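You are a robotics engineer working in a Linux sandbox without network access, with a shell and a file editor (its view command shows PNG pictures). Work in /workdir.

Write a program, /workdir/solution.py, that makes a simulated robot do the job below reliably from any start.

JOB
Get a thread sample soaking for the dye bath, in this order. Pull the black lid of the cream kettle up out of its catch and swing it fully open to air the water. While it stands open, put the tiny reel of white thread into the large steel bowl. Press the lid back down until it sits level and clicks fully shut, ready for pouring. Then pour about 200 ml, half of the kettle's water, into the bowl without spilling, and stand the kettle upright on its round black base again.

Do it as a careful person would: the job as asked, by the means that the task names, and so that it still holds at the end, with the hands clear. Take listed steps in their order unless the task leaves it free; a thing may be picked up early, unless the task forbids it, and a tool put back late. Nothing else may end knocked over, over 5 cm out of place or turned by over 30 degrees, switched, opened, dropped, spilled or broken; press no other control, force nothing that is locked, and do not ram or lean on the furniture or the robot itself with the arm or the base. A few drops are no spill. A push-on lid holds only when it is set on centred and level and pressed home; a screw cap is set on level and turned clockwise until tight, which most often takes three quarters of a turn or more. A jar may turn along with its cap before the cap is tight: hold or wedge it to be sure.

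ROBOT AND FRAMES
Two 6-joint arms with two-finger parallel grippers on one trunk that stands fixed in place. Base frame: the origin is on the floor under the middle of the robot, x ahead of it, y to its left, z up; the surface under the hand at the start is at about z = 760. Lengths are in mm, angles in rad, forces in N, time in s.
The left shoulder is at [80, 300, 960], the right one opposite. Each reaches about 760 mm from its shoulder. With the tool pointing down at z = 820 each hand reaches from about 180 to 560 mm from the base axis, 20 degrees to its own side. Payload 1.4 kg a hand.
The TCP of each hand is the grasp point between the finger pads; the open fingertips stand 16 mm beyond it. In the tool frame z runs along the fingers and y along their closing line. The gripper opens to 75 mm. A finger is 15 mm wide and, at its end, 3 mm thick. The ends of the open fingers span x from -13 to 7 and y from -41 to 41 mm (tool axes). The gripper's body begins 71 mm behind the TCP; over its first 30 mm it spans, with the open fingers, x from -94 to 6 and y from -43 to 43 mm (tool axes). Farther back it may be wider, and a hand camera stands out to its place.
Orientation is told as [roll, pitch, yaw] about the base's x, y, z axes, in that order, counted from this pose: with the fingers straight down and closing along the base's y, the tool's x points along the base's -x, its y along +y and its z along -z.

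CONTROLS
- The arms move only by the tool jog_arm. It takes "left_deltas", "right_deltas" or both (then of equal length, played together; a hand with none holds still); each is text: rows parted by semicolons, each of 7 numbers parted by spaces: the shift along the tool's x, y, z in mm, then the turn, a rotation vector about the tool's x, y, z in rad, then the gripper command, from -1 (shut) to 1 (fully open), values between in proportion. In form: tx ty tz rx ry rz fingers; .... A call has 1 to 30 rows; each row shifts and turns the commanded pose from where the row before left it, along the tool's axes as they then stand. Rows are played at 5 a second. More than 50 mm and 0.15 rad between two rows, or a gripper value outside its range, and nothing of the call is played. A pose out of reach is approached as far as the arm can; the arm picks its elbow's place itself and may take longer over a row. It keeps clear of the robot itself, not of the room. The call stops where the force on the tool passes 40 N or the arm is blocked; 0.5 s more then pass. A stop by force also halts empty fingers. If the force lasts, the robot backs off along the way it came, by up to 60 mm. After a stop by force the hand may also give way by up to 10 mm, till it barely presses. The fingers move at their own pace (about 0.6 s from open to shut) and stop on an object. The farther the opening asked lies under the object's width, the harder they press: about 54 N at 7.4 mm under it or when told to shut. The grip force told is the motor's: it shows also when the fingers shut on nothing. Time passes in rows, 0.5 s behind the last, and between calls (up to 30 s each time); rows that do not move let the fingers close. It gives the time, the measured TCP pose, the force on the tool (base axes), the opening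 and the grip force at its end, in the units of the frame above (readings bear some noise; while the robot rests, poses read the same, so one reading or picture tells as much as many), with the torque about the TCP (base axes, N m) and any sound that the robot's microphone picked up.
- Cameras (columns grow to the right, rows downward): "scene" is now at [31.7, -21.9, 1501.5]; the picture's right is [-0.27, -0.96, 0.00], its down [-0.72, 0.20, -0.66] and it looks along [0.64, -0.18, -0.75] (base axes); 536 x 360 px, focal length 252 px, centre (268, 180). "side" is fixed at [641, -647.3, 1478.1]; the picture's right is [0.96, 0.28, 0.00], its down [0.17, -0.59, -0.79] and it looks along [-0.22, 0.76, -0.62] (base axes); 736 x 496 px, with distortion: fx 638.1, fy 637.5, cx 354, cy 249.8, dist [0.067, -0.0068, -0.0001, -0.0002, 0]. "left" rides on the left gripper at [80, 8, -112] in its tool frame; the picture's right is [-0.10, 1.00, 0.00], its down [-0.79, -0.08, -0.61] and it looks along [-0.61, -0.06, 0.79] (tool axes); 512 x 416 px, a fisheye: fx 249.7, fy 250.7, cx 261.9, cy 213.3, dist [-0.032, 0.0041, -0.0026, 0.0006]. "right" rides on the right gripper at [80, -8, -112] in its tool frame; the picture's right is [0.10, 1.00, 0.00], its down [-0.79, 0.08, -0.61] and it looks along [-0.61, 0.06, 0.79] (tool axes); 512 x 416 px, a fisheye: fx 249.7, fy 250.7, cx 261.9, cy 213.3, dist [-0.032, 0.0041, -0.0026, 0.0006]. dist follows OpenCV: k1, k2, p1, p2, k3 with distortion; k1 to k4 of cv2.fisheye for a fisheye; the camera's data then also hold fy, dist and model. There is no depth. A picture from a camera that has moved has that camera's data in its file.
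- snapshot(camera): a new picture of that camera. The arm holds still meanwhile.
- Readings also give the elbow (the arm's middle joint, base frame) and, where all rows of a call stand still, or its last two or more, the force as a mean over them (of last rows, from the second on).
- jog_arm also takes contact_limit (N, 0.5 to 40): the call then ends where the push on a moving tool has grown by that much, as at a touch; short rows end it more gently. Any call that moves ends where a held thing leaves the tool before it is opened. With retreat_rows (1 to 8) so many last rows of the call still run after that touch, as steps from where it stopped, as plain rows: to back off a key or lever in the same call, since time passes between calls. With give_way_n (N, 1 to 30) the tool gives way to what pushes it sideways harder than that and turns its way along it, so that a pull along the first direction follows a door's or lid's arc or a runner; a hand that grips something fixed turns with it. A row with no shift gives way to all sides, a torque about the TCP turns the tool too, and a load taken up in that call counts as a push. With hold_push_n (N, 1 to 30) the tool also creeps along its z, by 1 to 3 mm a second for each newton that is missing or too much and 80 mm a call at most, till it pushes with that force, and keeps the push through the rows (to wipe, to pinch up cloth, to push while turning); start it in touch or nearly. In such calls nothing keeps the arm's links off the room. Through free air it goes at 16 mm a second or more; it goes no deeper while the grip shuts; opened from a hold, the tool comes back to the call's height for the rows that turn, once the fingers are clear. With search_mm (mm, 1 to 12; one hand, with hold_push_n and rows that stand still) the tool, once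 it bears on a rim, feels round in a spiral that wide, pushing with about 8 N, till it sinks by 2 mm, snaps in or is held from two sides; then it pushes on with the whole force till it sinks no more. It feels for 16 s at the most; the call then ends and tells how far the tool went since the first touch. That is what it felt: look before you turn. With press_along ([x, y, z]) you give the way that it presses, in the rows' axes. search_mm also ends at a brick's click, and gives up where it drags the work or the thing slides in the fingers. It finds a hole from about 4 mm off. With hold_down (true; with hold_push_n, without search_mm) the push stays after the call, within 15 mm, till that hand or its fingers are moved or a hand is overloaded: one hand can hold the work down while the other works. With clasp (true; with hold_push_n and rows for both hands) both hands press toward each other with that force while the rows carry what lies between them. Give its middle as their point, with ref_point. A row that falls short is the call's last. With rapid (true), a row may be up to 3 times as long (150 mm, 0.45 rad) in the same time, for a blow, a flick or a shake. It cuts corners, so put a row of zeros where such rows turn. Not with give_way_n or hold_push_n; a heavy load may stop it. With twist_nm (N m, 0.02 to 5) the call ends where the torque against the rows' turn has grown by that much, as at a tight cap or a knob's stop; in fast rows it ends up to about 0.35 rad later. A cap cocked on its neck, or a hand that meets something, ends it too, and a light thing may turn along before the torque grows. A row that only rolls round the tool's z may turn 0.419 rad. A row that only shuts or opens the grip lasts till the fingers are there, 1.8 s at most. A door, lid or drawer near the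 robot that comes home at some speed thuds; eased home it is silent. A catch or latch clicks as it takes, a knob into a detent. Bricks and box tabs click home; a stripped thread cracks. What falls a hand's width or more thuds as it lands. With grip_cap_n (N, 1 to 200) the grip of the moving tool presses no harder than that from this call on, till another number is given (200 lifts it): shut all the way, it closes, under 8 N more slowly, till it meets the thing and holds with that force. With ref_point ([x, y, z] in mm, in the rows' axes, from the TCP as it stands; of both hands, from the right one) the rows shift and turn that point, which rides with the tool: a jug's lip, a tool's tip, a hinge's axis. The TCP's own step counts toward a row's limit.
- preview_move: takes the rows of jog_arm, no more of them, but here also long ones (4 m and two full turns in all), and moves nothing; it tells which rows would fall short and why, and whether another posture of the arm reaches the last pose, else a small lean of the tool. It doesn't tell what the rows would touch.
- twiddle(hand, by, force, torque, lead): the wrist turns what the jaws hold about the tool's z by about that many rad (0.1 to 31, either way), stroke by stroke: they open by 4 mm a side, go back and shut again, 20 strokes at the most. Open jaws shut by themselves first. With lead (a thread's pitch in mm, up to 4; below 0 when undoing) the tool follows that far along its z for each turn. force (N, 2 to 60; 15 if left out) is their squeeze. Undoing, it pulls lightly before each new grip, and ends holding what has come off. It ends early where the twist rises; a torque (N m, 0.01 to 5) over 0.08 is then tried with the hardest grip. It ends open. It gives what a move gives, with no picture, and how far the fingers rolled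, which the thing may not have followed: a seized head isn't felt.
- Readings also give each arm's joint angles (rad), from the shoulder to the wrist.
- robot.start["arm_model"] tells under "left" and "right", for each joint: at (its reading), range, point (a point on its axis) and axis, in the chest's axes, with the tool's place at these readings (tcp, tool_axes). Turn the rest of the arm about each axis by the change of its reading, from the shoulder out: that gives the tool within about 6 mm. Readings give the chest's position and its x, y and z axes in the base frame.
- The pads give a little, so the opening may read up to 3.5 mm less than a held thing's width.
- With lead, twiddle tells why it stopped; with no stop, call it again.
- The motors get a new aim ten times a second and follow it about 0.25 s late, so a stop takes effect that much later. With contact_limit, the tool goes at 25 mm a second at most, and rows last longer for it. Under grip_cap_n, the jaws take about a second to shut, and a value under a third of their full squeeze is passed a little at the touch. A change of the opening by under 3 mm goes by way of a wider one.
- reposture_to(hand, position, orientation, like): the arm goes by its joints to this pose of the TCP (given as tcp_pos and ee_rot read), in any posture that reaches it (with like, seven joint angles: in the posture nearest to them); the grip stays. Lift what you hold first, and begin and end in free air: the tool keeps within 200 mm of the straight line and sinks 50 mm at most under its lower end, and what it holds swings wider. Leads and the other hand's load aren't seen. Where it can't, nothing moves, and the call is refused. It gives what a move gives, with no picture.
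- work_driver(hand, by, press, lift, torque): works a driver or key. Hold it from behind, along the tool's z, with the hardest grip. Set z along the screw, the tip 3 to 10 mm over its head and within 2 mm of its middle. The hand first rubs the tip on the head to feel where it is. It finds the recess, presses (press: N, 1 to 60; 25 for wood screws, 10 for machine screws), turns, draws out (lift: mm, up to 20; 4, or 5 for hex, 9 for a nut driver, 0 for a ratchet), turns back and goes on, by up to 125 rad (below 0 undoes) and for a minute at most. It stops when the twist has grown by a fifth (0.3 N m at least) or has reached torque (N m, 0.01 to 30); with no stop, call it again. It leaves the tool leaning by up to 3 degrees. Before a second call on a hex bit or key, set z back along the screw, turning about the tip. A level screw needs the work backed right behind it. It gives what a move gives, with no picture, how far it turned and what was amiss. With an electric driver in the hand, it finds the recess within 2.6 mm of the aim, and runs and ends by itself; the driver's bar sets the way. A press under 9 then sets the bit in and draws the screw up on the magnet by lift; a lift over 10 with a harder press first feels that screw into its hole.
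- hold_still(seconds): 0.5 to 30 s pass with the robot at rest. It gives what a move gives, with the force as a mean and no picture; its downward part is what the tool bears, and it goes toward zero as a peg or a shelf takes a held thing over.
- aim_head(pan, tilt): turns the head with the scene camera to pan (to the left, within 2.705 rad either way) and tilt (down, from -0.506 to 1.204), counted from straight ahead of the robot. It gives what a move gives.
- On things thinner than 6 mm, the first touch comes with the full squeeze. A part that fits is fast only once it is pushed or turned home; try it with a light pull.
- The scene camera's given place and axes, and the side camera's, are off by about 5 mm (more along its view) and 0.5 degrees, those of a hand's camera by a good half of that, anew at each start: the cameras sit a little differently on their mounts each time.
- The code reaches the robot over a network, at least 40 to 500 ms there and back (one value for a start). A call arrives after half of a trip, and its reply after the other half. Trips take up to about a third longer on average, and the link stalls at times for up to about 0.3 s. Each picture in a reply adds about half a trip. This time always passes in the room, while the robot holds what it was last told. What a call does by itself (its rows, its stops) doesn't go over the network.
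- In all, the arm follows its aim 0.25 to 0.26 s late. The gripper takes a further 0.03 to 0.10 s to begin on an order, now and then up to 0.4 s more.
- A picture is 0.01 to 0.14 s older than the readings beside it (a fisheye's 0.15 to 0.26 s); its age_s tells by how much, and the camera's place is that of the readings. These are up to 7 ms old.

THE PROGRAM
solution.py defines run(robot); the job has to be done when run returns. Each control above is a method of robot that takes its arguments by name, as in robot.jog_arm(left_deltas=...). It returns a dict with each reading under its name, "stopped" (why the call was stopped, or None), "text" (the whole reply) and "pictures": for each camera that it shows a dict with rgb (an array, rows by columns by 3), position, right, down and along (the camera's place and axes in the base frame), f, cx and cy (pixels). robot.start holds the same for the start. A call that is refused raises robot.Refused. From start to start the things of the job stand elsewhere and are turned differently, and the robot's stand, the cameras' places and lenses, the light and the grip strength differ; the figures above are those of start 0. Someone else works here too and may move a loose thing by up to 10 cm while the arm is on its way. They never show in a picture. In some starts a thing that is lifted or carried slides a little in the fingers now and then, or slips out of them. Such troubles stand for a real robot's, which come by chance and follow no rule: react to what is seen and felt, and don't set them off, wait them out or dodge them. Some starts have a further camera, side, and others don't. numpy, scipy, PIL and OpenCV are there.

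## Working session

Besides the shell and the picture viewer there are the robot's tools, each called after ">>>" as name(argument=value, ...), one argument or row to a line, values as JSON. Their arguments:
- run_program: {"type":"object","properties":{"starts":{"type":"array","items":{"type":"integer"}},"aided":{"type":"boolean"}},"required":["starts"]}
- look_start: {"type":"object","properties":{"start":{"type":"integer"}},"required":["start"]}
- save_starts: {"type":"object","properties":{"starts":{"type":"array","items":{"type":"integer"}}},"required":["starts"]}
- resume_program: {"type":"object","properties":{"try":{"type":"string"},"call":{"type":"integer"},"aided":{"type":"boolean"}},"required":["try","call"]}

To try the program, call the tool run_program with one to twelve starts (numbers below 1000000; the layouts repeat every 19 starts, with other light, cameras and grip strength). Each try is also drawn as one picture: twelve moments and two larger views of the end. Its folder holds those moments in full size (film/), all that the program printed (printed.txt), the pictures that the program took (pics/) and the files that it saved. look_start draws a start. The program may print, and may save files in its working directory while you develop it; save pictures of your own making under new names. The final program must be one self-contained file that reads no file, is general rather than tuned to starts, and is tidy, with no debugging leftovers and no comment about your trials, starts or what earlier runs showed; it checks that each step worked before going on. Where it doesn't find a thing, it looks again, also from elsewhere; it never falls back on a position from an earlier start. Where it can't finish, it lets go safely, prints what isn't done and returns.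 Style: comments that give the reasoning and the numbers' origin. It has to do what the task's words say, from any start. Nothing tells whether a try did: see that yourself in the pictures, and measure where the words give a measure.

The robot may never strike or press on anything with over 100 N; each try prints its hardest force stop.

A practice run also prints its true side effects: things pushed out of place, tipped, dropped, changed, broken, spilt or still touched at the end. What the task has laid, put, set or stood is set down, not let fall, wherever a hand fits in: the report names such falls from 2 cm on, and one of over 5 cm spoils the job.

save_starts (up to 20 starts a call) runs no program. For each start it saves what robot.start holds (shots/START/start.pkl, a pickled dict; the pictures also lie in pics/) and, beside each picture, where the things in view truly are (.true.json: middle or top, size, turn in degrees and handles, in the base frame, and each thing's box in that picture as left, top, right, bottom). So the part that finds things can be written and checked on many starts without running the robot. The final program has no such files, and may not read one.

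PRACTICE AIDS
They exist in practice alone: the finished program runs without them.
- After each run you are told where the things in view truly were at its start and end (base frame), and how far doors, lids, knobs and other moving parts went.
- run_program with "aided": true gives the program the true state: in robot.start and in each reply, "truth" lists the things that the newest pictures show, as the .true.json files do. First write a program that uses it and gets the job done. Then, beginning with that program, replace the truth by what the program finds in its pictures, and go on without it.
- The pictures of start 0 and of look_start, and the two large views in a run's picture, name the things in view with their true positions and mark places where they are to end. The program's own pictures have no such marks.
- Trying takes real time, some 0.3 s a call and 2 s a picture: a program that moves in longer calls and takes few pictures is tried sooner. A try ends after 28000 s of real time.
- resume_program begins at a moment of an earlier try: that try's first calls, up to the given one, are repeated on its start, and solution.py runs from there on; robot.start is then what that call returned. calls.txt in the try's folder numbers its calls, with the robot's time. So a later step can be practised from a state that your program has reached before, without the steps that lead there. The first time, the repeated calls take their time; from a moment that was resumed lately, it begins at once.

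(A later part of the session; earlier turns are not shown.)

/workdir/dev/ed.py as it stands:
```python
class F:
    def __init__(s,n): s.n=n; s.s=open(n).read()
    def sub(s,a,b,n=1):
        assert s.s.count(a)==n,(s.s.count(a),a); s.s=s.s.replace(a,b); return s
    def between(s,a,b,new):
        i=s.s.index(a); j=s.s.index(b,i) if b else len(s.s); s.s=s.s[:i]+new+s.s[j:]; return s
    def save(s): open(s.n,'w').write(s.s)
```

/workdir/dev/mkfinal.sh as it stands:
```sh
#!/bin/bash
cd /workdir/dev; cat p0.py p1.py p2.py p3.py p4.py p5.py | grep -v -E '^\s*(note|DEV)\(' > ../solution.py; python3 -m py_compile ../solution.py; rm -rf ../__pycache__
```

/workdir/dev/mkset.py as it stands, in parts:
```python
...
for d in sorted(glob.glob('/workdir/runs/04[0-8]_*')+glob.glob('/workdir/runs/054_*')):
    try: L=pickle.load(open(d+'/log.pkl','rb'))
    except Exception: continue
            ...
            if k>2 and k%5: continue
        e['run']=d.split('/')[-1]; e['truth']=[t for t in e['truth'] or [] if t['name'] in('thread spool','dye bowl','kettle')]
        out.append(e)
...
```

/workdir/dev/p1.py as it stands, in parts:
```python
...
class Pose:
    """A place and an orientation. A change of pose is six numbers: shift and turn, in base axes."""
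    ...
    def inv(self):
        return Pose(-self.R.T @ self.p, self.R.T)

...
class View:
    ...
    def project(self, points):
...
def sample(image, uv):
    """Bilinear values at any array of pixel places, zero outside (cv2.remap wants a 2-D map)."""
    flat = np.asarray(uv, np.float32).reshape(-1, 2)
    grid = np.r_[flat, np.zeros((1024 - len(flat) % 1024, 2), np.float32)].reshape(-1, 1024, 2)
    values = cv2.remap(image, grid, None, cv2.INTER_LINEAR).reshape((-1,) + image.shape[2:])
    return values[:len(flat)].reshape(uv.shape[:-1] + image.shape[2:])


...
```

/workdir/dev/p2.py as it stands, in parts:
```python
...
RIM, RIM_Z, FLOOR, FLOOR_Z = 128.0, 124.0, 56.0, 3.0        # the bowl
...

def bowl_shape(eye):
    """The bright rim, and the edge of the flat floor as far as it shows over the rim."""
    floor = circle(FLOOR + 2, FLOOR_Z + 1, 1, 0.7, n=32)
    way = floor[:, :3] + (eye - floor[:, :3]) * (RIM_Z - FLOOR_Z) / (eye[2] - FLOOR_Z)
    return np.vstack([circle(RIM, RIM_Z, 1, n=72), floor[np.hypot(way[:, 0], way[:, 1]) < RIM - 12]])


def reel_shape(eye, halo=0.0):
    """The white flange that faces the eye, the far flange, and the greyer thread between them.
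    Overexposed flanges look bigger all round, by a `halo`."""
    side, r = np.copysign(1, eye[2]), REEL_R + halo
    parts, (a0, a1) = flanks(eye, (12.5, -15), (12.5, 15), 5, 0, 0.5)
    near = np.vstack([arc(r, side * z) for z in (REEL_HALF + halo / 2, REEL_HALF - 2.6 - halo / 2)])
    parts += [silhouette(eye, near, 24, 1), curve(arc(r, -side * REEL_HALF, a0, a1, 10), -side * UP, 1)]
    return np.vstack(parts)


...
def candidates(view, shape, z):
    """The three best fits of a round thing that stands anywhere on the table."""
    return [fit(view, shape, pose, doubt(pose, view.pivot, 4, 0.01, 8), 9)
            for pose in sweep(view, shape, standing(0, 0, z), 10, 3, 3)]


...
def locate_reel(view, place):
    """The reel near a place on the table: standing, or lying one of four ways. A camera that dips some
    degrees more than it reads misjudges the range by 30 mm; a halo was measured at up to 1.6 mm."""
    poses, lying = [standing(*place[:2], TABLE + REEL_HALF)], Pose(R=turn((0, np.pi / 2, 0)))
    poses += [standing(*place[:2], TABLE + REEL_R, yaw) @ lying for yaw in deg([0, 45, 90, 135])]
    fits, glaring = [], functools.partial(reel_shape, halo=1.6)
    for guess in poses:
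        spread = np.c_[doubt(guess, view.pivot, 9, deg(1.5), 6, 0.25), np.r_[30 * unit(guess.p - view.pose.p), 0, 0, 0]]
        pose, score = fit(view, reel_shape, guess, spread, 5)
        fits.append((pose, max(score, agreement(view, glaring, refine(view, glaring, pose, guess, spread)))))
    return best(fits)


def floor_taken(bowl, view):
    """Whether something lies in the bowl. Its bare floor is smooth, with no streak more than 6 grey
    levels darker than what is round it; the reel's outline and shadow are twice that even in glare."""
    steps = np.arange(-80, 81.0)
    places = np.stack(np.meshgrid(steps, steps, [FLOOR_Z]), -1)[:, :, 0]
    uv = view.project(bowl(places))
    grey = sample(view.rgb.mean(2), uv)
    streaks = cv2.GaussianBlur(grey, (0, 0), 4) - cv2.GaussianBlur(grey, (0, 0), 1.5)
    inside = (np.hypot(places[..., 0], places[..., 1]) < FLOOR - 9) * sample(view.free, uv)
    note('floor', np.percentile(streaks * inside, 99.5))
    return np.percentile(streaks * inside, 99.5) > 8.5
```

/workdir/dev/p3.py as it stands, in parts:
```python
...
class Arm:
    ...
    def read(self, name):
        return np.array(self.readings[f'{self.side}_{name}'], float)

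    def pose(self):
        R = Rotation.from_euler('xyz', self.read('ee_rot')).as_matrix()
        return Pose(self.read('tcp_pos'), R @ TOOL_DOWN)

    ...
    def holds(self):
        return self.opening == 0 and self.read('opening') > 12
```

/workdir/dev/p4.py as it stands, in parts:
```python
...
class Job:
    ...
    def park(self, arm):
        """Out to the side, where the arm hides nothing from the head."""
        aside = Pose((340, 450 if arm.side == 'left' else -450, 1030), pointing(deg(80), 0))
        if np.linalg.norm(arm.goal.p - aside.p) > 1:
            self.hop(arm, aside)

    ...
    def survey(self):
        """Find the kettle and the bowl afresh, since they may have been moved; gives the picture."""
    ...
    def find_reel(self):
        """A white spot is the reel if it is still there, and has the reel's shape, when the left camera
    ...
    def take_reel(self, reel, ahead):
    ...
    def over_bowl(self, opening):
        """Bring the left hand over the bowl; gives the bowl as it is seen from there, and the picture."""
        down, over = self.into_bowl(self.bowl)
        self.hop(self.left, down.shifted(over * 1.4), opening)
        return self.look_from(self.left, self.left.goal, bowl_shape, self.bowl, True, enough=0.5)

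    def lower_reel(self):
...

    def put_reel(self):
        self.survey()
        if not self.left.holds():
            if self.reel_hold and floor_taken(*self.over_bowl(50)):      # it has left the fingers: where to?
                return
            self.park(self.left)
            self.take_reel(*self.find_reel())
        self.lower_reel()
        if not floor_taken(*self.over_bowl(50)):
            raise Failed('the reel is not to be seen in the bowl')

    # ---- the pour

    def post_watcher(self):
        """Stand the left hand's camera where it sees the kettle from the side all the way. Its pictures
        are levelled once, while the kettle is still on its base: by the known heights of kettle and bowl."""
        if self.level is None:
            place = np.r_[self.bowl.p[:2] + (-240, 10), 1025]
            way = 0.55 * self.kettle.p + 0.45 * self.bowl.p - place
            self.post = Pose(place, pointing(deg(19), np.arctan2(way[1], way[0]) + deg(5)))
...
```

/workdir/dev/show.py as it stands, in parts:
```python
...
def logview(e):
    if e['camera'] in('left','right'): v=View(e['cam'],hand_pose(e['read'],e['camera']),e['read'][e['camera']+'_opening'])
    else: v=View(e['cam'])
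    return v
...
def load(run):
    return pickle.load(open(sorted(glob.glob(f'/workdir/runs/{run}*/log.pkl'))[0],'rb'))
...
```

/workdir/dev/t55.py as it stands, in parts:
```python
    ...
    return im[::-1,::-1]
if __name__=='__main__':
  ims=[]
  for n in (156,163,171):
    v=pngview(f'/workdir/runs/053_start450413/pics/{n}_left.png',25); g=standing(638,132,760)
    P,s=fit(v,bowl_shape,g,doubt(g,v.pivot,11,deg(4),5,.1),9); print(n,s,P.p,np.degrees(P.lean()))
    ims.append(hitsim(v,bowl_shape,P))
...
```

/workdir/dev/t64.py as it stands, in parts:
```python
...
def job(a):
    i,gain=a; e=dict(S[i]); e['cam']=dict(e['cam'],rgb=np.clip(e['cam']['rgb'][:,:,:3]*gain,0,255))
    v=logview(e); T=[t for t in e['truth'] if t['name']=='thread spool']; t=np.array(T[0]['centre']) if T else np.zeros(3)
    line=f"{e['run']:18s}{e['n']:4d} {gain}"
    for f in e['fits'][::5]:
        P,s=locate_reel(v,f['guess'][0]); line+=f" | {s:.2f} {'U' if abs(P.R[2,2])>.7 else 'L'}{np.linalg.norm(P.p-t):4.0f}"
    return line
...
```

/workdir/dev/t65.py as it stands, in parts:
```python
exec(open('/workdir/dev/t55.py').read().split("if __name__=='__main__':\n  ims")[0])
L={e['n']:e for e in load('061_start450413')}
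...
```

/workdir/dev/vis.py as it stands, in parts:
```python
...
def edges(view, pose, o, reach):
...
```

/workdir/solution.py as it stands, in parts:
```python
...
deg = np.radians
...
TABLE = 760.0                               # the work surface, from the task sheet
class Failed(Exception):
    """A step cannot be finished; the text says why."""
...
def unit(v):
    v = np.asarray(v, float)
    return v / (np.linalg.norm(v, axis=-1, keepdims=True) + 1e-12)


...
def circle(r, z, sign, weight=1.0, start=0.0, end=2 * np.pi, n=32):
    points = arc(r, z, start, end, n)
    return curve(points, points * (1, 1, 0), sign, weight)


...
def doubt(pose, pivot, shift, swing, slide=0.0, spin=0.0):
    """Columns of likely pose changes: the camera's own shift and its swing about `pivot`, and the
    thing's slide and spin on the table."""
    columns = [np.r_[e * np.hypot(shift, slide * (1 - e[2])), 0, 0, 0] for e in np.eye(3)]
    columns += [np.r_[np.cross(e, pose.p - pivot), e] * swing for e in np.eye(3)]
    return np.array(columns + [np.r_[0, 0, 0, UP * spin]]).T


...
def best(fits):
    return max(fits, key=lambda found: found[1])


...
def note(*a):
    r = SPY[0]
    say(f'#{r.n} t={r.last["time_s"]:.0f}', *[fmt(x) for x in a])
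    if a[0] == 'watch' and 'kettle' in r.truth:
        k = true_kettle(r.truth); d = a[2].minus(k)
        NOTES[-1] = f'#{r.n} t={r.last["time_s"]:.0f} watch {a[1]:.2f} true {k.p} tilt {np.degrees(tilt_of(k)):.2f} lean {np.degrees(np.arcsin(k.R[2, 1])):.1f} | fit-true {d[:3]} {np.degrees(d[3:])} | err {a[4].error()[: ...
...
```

View /tmp/a.png

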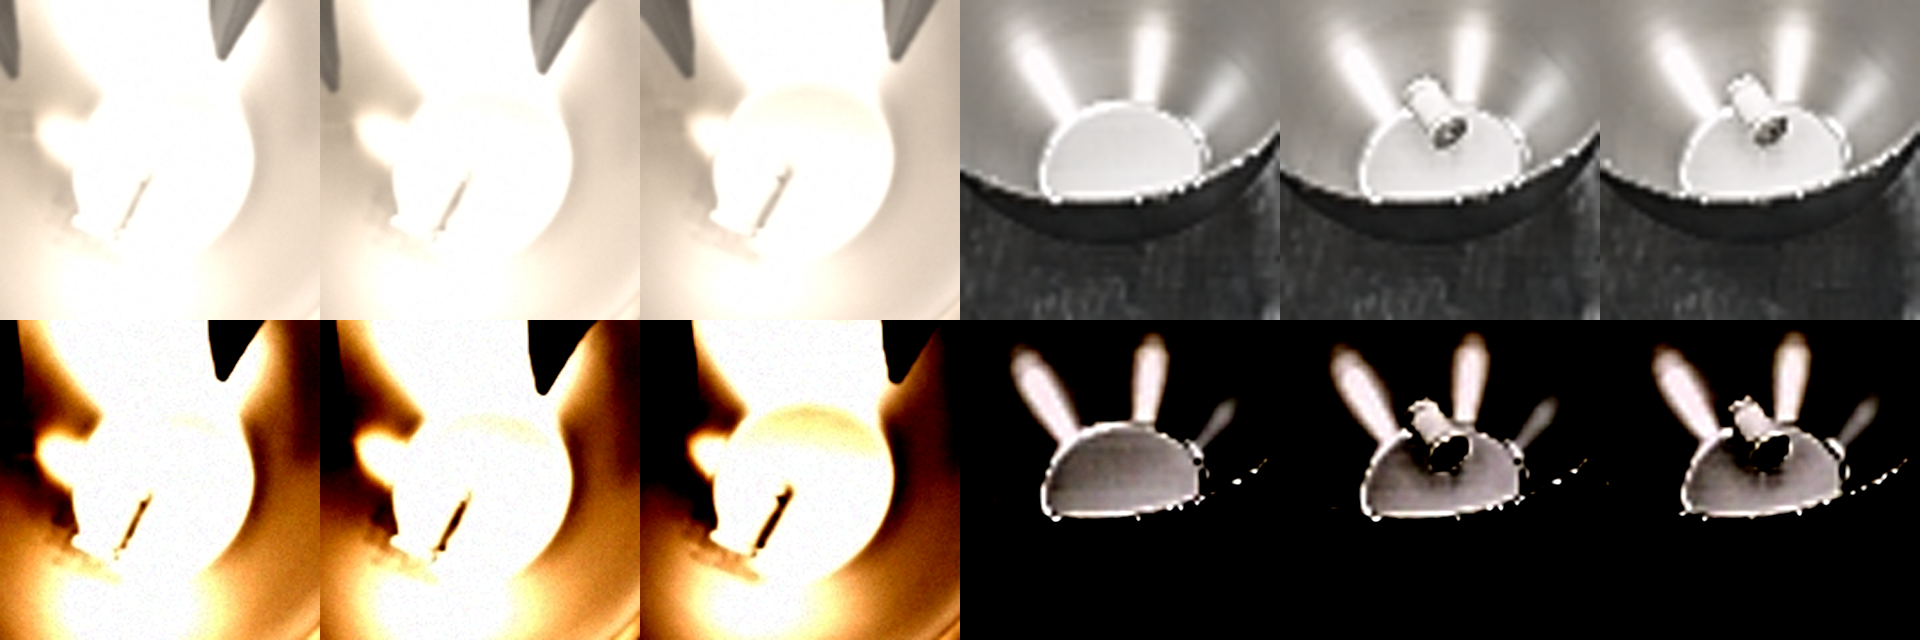

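```bash
cd /workdir/dev; cat > t66.py <<'EOF'
exec(open('/workdir/dev/t55.py').read().split("if __name__=='__main__':\n  ims")[0])
S=pickle.load(open('set.pkl','rb'))
for d in sorted(glob.glob('/workdir/runs/061_*')):
    for e in pickle.load(open(d+'/log.pkl','rb')):
        if e['fits']: e['run']=d.split('/')[-1]; S.append(e)
def stat(bowl,view,margin):
    steps = np.arange(-80, 81.0)
    places = np.stack(np.meshgrid(steps, steps, [FLOOR_Z]), -1)[:, :, 0]
    uv = view.project(bowl(places))
    grey = sample(view.rgb.mean(2), uv)
    streaks = cv2.GaussianBlur(grey, (0, 0), 4) - cv2.GaussianBlur(grey, (0, 0), 1.5)
    eye=bowl.inv()(view.pose.p); way=places+(eye-places)*(RIM_Z-FLOOR_Z)/(eye[2]-FLOOR_Z)
    inside = (np.hypot(places[..., 0], places[..., 1]) < FLOOR - margin) * sample(view.free, uv)*(np.hypot(way[...,0],way[...,1])<RIM-22)
    return np.percentile(streaks * inside, 99.5)
out={}
for e in S:
    F=[f for f in e['fits'] if f['name']=='bowl_shape']
    if e['camera']!='scene' or not F: continue
    f=max(F,key=lambda f:f['score']); T={t['name']:t for t in e['truth']}
    if 'thread spool' not in T or 'dye bowl' not in T: cls='?'
    else: cls='in' if np.linalg.norm(np.subtract(T['thread spool']['centre'],T['dye bowl']['centre'])[:2])<60 else 'out'
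    out.setdefault((e['run'],cls),[]).append(round(float(stat(Pose(*f['pose']),logview(e),9)),1))
for k,v in out.items(): print(k,v)
EOF
python3 t66.py
```

```text
('040_start10606', 'out') [6.5, 6.6]
('040_start10606', 'in') [16.2, 15.9]
('040_start11707', 'out') [3.1, 3.0]
('040_start11707', 'in') [15.0, 15.0, 15.0]
('040_start12808', 'out') [5.9, 5.7, 5.9, 4.8, 4.9, 4.8, 4.8]
('040_start5101', 'out') [3.6, 3.7, 3.8]
('040_start5101', 'in') [18.3, 18.9]
('040_start6202', 'out') [3.3, 3.3]
('040_start6202', 'in') [24.6, 25.2]
('040_start7303', 'out') [4.8, 4.5]
('040_start7303', 'in') [26.4, 26.6]
('040_start8404', 'out') [4.6, 4.3]
('040_start8404', 'in') [25.3, 19.7, 19.6, 19.5, 19.7, 19.6, 19.7]
('040_start9505', 'out') [2.9, 2.7]
('040_start9505', 'in') [15.2, 15.1]
('041_start10606', 'out') [6.8, 7.0, 7.1, 6.9]
('041_start10606', 'in') [19.2, 19.2]
('041_start11', 'out') [2.1, 2.2, 2.2]
('041_start11', 'in') [16.8, 17.0]
('041_start12808', 'out') [5.4, 5.6]
('041_start12808', 'in') [16.6, 16.7]
('041_start13909', 'out') [4.8, 5.1, 5.1]
('041_start13909', 'in') [12.6, 13.4]
('041_start15010', 'out') [3.0, 2.7]
('041_start15010', 'in') [27.1, 27.1]
('041_start16111', 'out') [4.8, 4.8]
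('041_start16111', 'in') [22.8, 23.0]
('041_start17212', 'out') [1.4, 1.5, 1.5]
('041_start17212', 'in') [21.6, 21.5]
('041_start8404', 'out') [4.7, 4.4]
('041_start8404', 'in') [23.3, 21.1]
('042_start18313', 'out') [3.8, 3.6]
('042_start18313', 'in') [19.3, 19.3]
('042_start19414', 'out') [4.1, 3.7]
('042_start19414', 'in') [21.0, 20.3]
('042_start20515', 'out') [3.9, 3.7, 3.8]
('042_start20515', 'in') [18.2, 18.0]
('042_start21616', 'out') [3.8, 3.8, 3.7]
('042_start21616', 'in') [7.7, 7.7]
('044_start17', 'out') [1.9]
('045_start0', 'out') [2.7, 2.6]
('045_start1', 'out') [8.0, 7.6]
('045_start16', 'out') [3.9, 3.8]
('045_start17', 'out') [2.0, 2.1]
('045_start6', 'out') [4.2, 4.2]
('046_start1003', 'out') [4.1, 4.1]
('046_start1003', 'in') [18.6, 18.4, 17.9]
('046_start102104', 'out') [2.0, 2.0]
('046_start102104', 'in') [7.1, 7.1]
('046_start11707', 'out') [3.1, 3.0]
('046_start11707', 'in') [16.2, 16.3]
('046_start306486', 'out') [5.0, 4.8]
('046_start306486', 'in') [30.9, 30.8, 31.9]
('048_start721643', 'out') [5.0, 4.6, 4.6]
('048_start721643', 'in') [14.1, 14.1]
('054_start450413', 'out') [4.0, 4.1, 4.0, 4.1]
('061_start30022', 'out') [1.7, 1.7]
('061_start30022', 'in') [18.5, 18.4]
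('061_start30057', 'out') [2.9, 3.1]
('061_start30057', 'in') [25.6, 24.9]
('061_start30077', 'out') [3.0, 2.9]
('061_start30077', 'in') [22.0, 22.1]
('061_start30097', 'out') [8.2, 8.0, 8.4]
('061_start30097', 'in') [14.9, 15.1]
('061_start30104', 'out') [3.3, 3.2, 3.2]
('061_start30104', 'in') [23.4, 23.0]
('061_start450413', 'out') [4.0, 4.0]
('061_start450413', 'in') [24.8, 23.5, 23.8, 23.7]
```

```bash
cd /workdir/runs; grep -h ' floor ' 04*/notes.txt 05*/notes.txt 06*/notes.txt | awk '{print $NF}' | sort -n | tr '\n' ' '
```

```text
5.82 8.20 14.38 14.45 16.21 16.59 16.92 17.18 17.80 18.21 18.83 19.04 19.04 19.04 19.31 19.79 19.89 20.29 20.30 20.37 20.41 20.44 20.73 21.09 21.23 21.23 21.68 22.39 22.64 22.69 22.73 22.77 23.36 23.61 25.15 25.50 
```

```bash
cd /workdir/dev; python3 - <<'EOF'
from ed import F
f=F('p2.py')
f.between("def bowl_shape(eye):","def reel_shape",'''def over_rim(points, eye, margin):
    """Which points of the bowl's floor an eye sees over the rim, with a margin to spare."""
    way = points + (eye - points) * (RIM_Z - FLOOR_Z) / (eye[2] - FLOOR_Z)
    return np.hypot(way[..., 0], way[..., 1]) < RIM - margin


def bowl_shape(eye):
    """The bright rim, and the edge of the flat floor as far as it shows."""
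    floor = circle(FLOOR + 2, FLOOR_Z + 1, 1, 0.7, n=32)
    return np.vstack([circle(RIM, RIM_Z, 1, n=72), floor[over_rim(floor[:, :3], eye, 12)]])


''')
f.between("def floor_taken(bowl, view):",None,'''def floor_taken(bowl, view):
    """Whether something lies in the bowl. Its bare floor is smooth, with no streak more than 8 grey
    levels darker than what is round it; the reel's outline and shadow give 14 to 30."""
    steps = np.arange(-80, 81.0)
    places = np.stack(np.meshgrid(steps, steps, [FLOOR_Z]), -1)[:, :, 0]
    uv = view.project(bowl(places))
    grey = sample(view.rgb.mean(2), uv)
    streaks = cv2.GaussianBlur(grey, (0, 0), 4) - cv2.GaussianBlur(grey, (0, 0), 1.5)
    inside = (np.hypot(places[..., 0], places[..., 1]) < FLOOR - 9) & over_rim(places, bowl.inv()(view.pose.p), 22)
    note('floor', np.percentile(streaks * inside * sample(view.free, uv), 99.5))
    return np.percentile(streaks * inside * sample(view.free, uv), 99.5) > 11
''')
f.sub('''        spread = np.c_[doubt(guess, view.pivot, 9, deg(1.5), 6, 0.25), np.r_[30 * unit(guess.p - view.pose.p), 0, 0, 0]]
''','''        farther = np.r_[30 * unit(guess.p - view.pose.p), 0, 0, 0]
        spread = np.c_[doubt(guess, view.pivot, 9, deg(1.5), 6, 0.25), farther]
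''')
f.save()
f=F('p4.py')
f.between("    def put_reel(self):","    # ---- the pour",'''    def reel_in_bowl(self):
        """The left hand sees all of the bowl's floor, but may see it in glare; the head sees its far part."""
        if floor_taken(*self.over_bowl(50)):
            return True
        self.park(self.left)
        view = self.survey()
        return floor_taken(best(candidates(view, bowl_shape, TABLE))[0], view)

    def put_reel(self):
        self.survey()
        if not self.left.holds():
            if self.reel_hold and self.reel_in_bowl():      # it has left the fingers: where to?
                return
            self.take_reel(*self.find_reel())
        self.lower_reel()
        if not self.reel_in_bowl():
            raise Failed('the reel is not to be seen in the bowl')

''').save()
EOF
tail -c 300 p2.py; head -5 p3.py; ./mkfinal.sh; awk 'length>118{print FILENAME": "FNR": "length}' ../solution.py; diff final_v3.py ../solution.py
```

```text
nBlur(grey, (0, 0), 1.5)
    inside = (np.hypot(places[..., 0], places[..., 1]) < FLOOR - 9) & over_rim(places, bowl.inv()(view.pose.p), 22)
    note('floor', np.percentile(streaks * inside * sample(view.free, uv), 99.5))
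    return np.percentile(streaks * inside * sample(view.free, uv), 99.5) > 11


# ------------------------------------------------------------------ the arms

JOINTS = [0, 1, 3, 4, 5, 6]                             # the readings' third entry is no joint
10a11
> import functools
278c279,280
<     seen = sample(view.free, uv) > 0.99
---
>     glare = (sample(view.rgb, uv + 3 * normal).min(1) > 242) & (edges[:, 9] > 0)     # nothing is brighter than white
>     seen = (sample(view.free, uv) > 0.99) & ~glare
434a437,442
> def over_rim(points, eye, margin):
>     """Which points of the bowl's floor an eye sees over the rim, with a margin to spare."""
>     way = points + (eye - points) * (RIM_Z - FLOOR_Z) / (eye[2] - FLOOR_Z)
>     return np.hypot(way[..., 0], way[..., 1]) < RIM - margin
> 
> 
436c444
<     """The bright rim, and the edge of the flat floor as far as it shows over the rim."""
---
>     """The bright rim, and the edge of the flat floor as far as it shows."""
438,439c446
<     way = floor[:, :3] + (eye - floor[:, :3]) * (RIM_Z - FLOOR_Z) / (eye[2] - FLOOR_Z)
<     return np.vstack([circle(RIM, RIM_Z, 1, n=72), floor[np.hypot(way[:, 0], way[:, 1]) < RIM - 12]])
---
>     return np.vstack([circle(RIM, RIM_Z, 1, n=72), floor[over_rim(floor[:, :3], eye, 12)]])
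442,444c449,452
< def reel_shape(eye):
<     """The white flange that faces the eye, the far flange, and the greyer thread between them."""
<     end = REEL_HALF if eye[2] > 0 else -REEL_HALF
---
> def reel_shape(eye, halo=0.0):
>     """The white flange that faces the eye, the far flange, and the greyer thread between them.
>     Overexposed flanges look bigger all round, by a `halo`."""
>     side, r = np.copysign(1, eye[2]), REEL_R + halo
446,447c454,455
<     near = np.vstack([arc(REEL_R, end), arc(REEL_R, end * 0.88)])
<     parts += [silhouette(eye, near, 24, 1), curve(arc(REEL_R, -end, a0, a1, 10), -end * UP, 1)]
---
>     near = np.vstack([arc(r, side * z) for z in (REEL_HALF + halo / 2, REEL_HALF - 2.6 - halo / 2)])
>     parts += [silhouette(eye, near, 24, 1), curve(arc(r, -side * REEL_HALF, a0, a1, 10), -side * UP, 1)]
519c527,528
<     """The reel near a place on the table: standing, or lying one of four ways."""
---
>     """The reel near a place on the table: standing, or lying one of four ways. A camera that dips some
>     degrees more than it reads misjudges the range by 30 mm; a halo was measured at up to 1.6 mm."""
522c531,537
<     return best(fit(view, reel_shape, pose, doubt(pose, view.pivot, 9, deg(1.5), 6, 0.25), 5) for pose in poses)
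---
>     fits, glaring = [], functools.partial(reel_shape, halo=1.6)
>     for guess in poses:
>         farther = np.r_[30 * unit(guess.p - view.pose.p), 0, 0, 0]
>         spread = np.c_[doubt(guess, view.pivot, 9, deg(1.5), 6, 0.25), farther]
>         pose, score = fit(view, reel_shape, guess, spread, 5)
>         fits.append((pose, max(score, agreement(view, glaring, refine(view, glaring, pose, guess, spread)))))
>     return best(fits)
526,527c541,542
<     """Whether something lies in the bowl. Its bare floor is smooth, with no streak more than 6 grey
<     levels darker than what is round it; the reel's outline and shadow are twice that even in glare."""
---
>     """Whether something lies in the bowl. Its bare floor is smooth, with no streak more than 8 grey
>     levels darker than what is round it; the reel's outline and shadow give 14 to 30."""
533,534c548,549
<     inside = (np.hypot(places[..., 0], places[..., 1]) < FLOOR - 9) * sample(view.free, uv)
<     return np.percentile(streaks * inside, 99.5) > 8.5
---
>     inside = (np.hypot(places[..., 0], places[..., 1]) < FLOOR - 9) & over_rim(places, bowl.inv()(view.pose.p), 22)
>     return np.percentile(streaks * inside * sample(view.free, uv), 99.5) > 11
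810,811c825,826
<         """Look at a thing from near by. The hand lies up to 2 cm and 6 degrees from its readings, so
<         the thing is placed anew in the readings' own terms, each time from nearer."""
---
>         """Look at a thing from near by. The hand lies up to 2 cm and 6 degrees from its readings, and at
>         full stretch twice that, so the thing is placed anew in the readings' own terms, each time from nearer."""
815,819c830,834
<         shift, swing = (11, deg(4)) if first else (5, deg(2))
<         thing, score = fit(view, shape, thing, doubt(thing, view.pivot, shift, swing, 5, 0.1), width)
<         if score < enough:
<             raise Failed('the thing is not where it was')
<         return thing, view
---
>         for shift, swing in ((11, 4), (20, 7)) if first else ((5, 2),):
>             found, score = fit(view, shape, thing, doubt(thing, view.pivot, shift, deg(swing), 5, 0.1), width)
>             if score > enough:
>                 return found, view
>         raise Failed('the thing is not where it was')
886a902
>             self.sides = np.roll(self.sides, -1)
888d903
<                 self.sides = np.roll(self.sides, -1)
976a992,999
>     def reel_in_bowl(self):
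>         """The left hand sees all of the bowl's floor, but may see it in glare; the head sees its far part."""
>         if floor_taken(*self.over_bowl(50)):
>             return True
>         self.park(self.left)
>         view = self.survey()
>         return floor_taken(best(candidates(view, bowl_shape, TABLE))[0], view)
> 
980c1003
<             if self.reel_hold and floor_taken(*self.over_bowl(50)):      # it has left the fingers: where to?
---
>             if self.reel_hold and self.reel_in_bowl():      # it has left the fingers: where to?
982d1004
<             self.park(self.left)
985c1007
<         if not floor_taken(*self.over_bowl(50)):
---
>         if not self.reel_in_bowl():
```

```bash
cd /workdir/dev; for s in 659255 957723 980341; do ls ../runs/053_start$s/pics/*.png | xargs -n1 basename | head -24 | tail -16 | tr '\n' ' '; echo; done; cat > t67.py <<'EOF'
import glob,sys,cv2,numpy as np
from PIL import Image
rows=[]
for run in sys.argv[1:]:
    fs=sorted(glob.glob(f'/workdir/runs/{run}/pics/*.png')); fs=[f for f in fs if int(f.split('/')[-1][:3])>0 and 'right' not in f][1:9]; ims=[]
    for f in fs:
        im=np.array(Image.open(f).convert('RGB'))
        im=cv2.resize(im[60:300,110:398],(240,200)) if 'scene' in f else cv2.resize(np.ascontiguousarray(im[::-1,::-1][100:416,60:440]),(240,200))
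        im=(255*(im/255.)**.85).astype(np.uint8); cv2.putText(im,run[9:]+' '+f.split('/')[-1][:3],(4,16),0,.5,(255,255,0),2); ims.append(im)
    rows.append(np.hstack(ims))
Image.fromarray(np.vstack(rows)).save('/tmp/a.png')
EOF
python3 t67.py 053_start659255 053_start957723 053_start980341 061_start30104 061_start30097
```

```text
019_right.png 030_right.png 035_scene.png 038_scene.png 040_left.png 045_left.png 049_left.png 054_scene.png 057_scene.png 059_left.png 065_left.png 069_left.png 076_left.png 080_left.png 092_left.png 097_scene.png 
021_right.png 034_right.png 039_scene.png 042_scene.png 044_left.png 049_left.png 052_left.png 057_scene.png 060_scene.png 062_left.png 068_left.png 072_left.png 086_left.png 089_left.png 099_left.png 104_scene.png 
018_right.png 030_right.png 034_scene.png 037_scene.png 039_left.png 044_left.png 046_left.png 051_scene.png 054_scene.png 056_left.png 061_left.png 065_left.png 075_left.png 077_left.png 088_left.png 093_scene.png xargs: basename: terminated by signal 13
xargs: basename: terminated by signal 13
xargs: basename: terminated by signal 13
```

View /tmp/a.png

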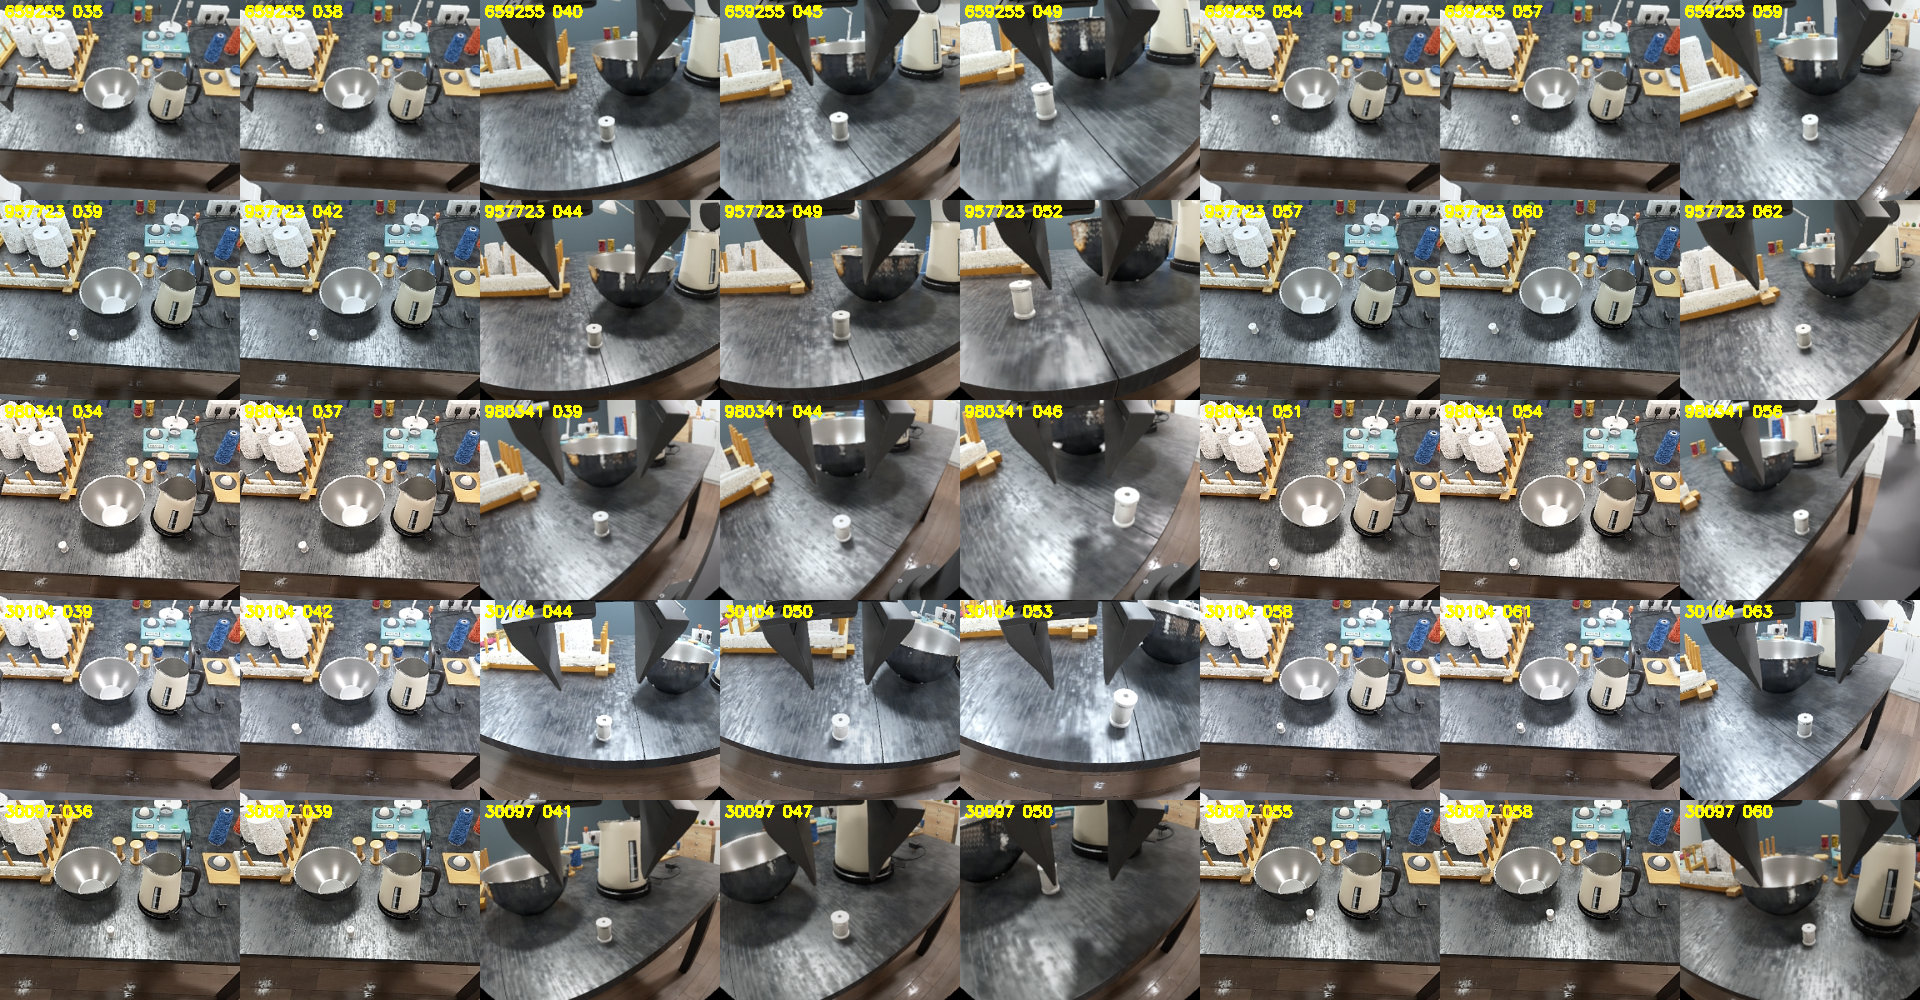

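```bash
cd /workdir/dev; python3 - <<'EOF'
from ed import F
f=F('p2.py')
f.sub('''A camera that dips some
    degrees more than it reads misjudges the range by 30 mm; a halo was measured at up to 1.6 mm."""''','''A camera that dips some
    degrees more than it reads misjudges the range by 30 mm. Overexposure bleeds by a good pixel: 1.6 mm."""''').save()
f=F('p4.py')
f.sub('''The hand lies up to 2 cm and 6 degrees from its readings, and at
        full stretch twice that, so the thing is placed anew in the readings' own terms, each time from nearer."""''','''The hand lies up to 2 cm and 6 degrees from its readings, rarely
        twice that, so the thing is placed anew in the readings' own terms, each time from nearer."""''').save()
f=F('p1.py')
f.sub('''    glare = (sample(view.rgb, uv + 3 * normal).min(1) > 242) & (edges[:, 9] > 0)     # nothing is brighter than white
''','''    glare = (sample(view.rgb, uv + 3 * normal).min(1) > 242) & (edges[:, 9] > 0)    # white hides a bright edge
''').save()
EOF
./mkfinal.sh; awk 'length>118{print FILENAME": "FNR": "length}' ../solution.py; grep -n -E 'OPT|note\(|DEV|open\(|pickle' ../solution.py; python3 -m pyflakes ../solution.py 2>&1 | head; cp ../solution.py final_v4.py; md5sum final_v4.py; wc -l final_v4.py
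python3 - <<'EOF'
import random
r=random.SystemRandom(); lay=list(range(19)); r.shuffle(lay); lay+=r.sample(range(19),5)
s=[r.randrange(2000,52000)*19+l for l in lay]; print(s[:12]); print(s[12:]); print(lay)
EOF
```

```text
python3.13: No module named pyflakes
8a490021edc24fb9af995f63ab61d177  final_v4.py
1273 final_v4.py
[970864, 668852, 962232, 937871, 570663, 861482, 911570, 376049, 543107, 646768, 816180, 808703]
[747573, 279875, 836260, 787288, 608048, 694535, 466887, 665641, 176572, 117265, 510724, 142215]
[2, 14, 15, 12, 17, 3, 7, 1, 11, 8, 16, 6, 18, 5, 13, 4, 10, 9, 0, 14, 5, 16, 4, 0]
```

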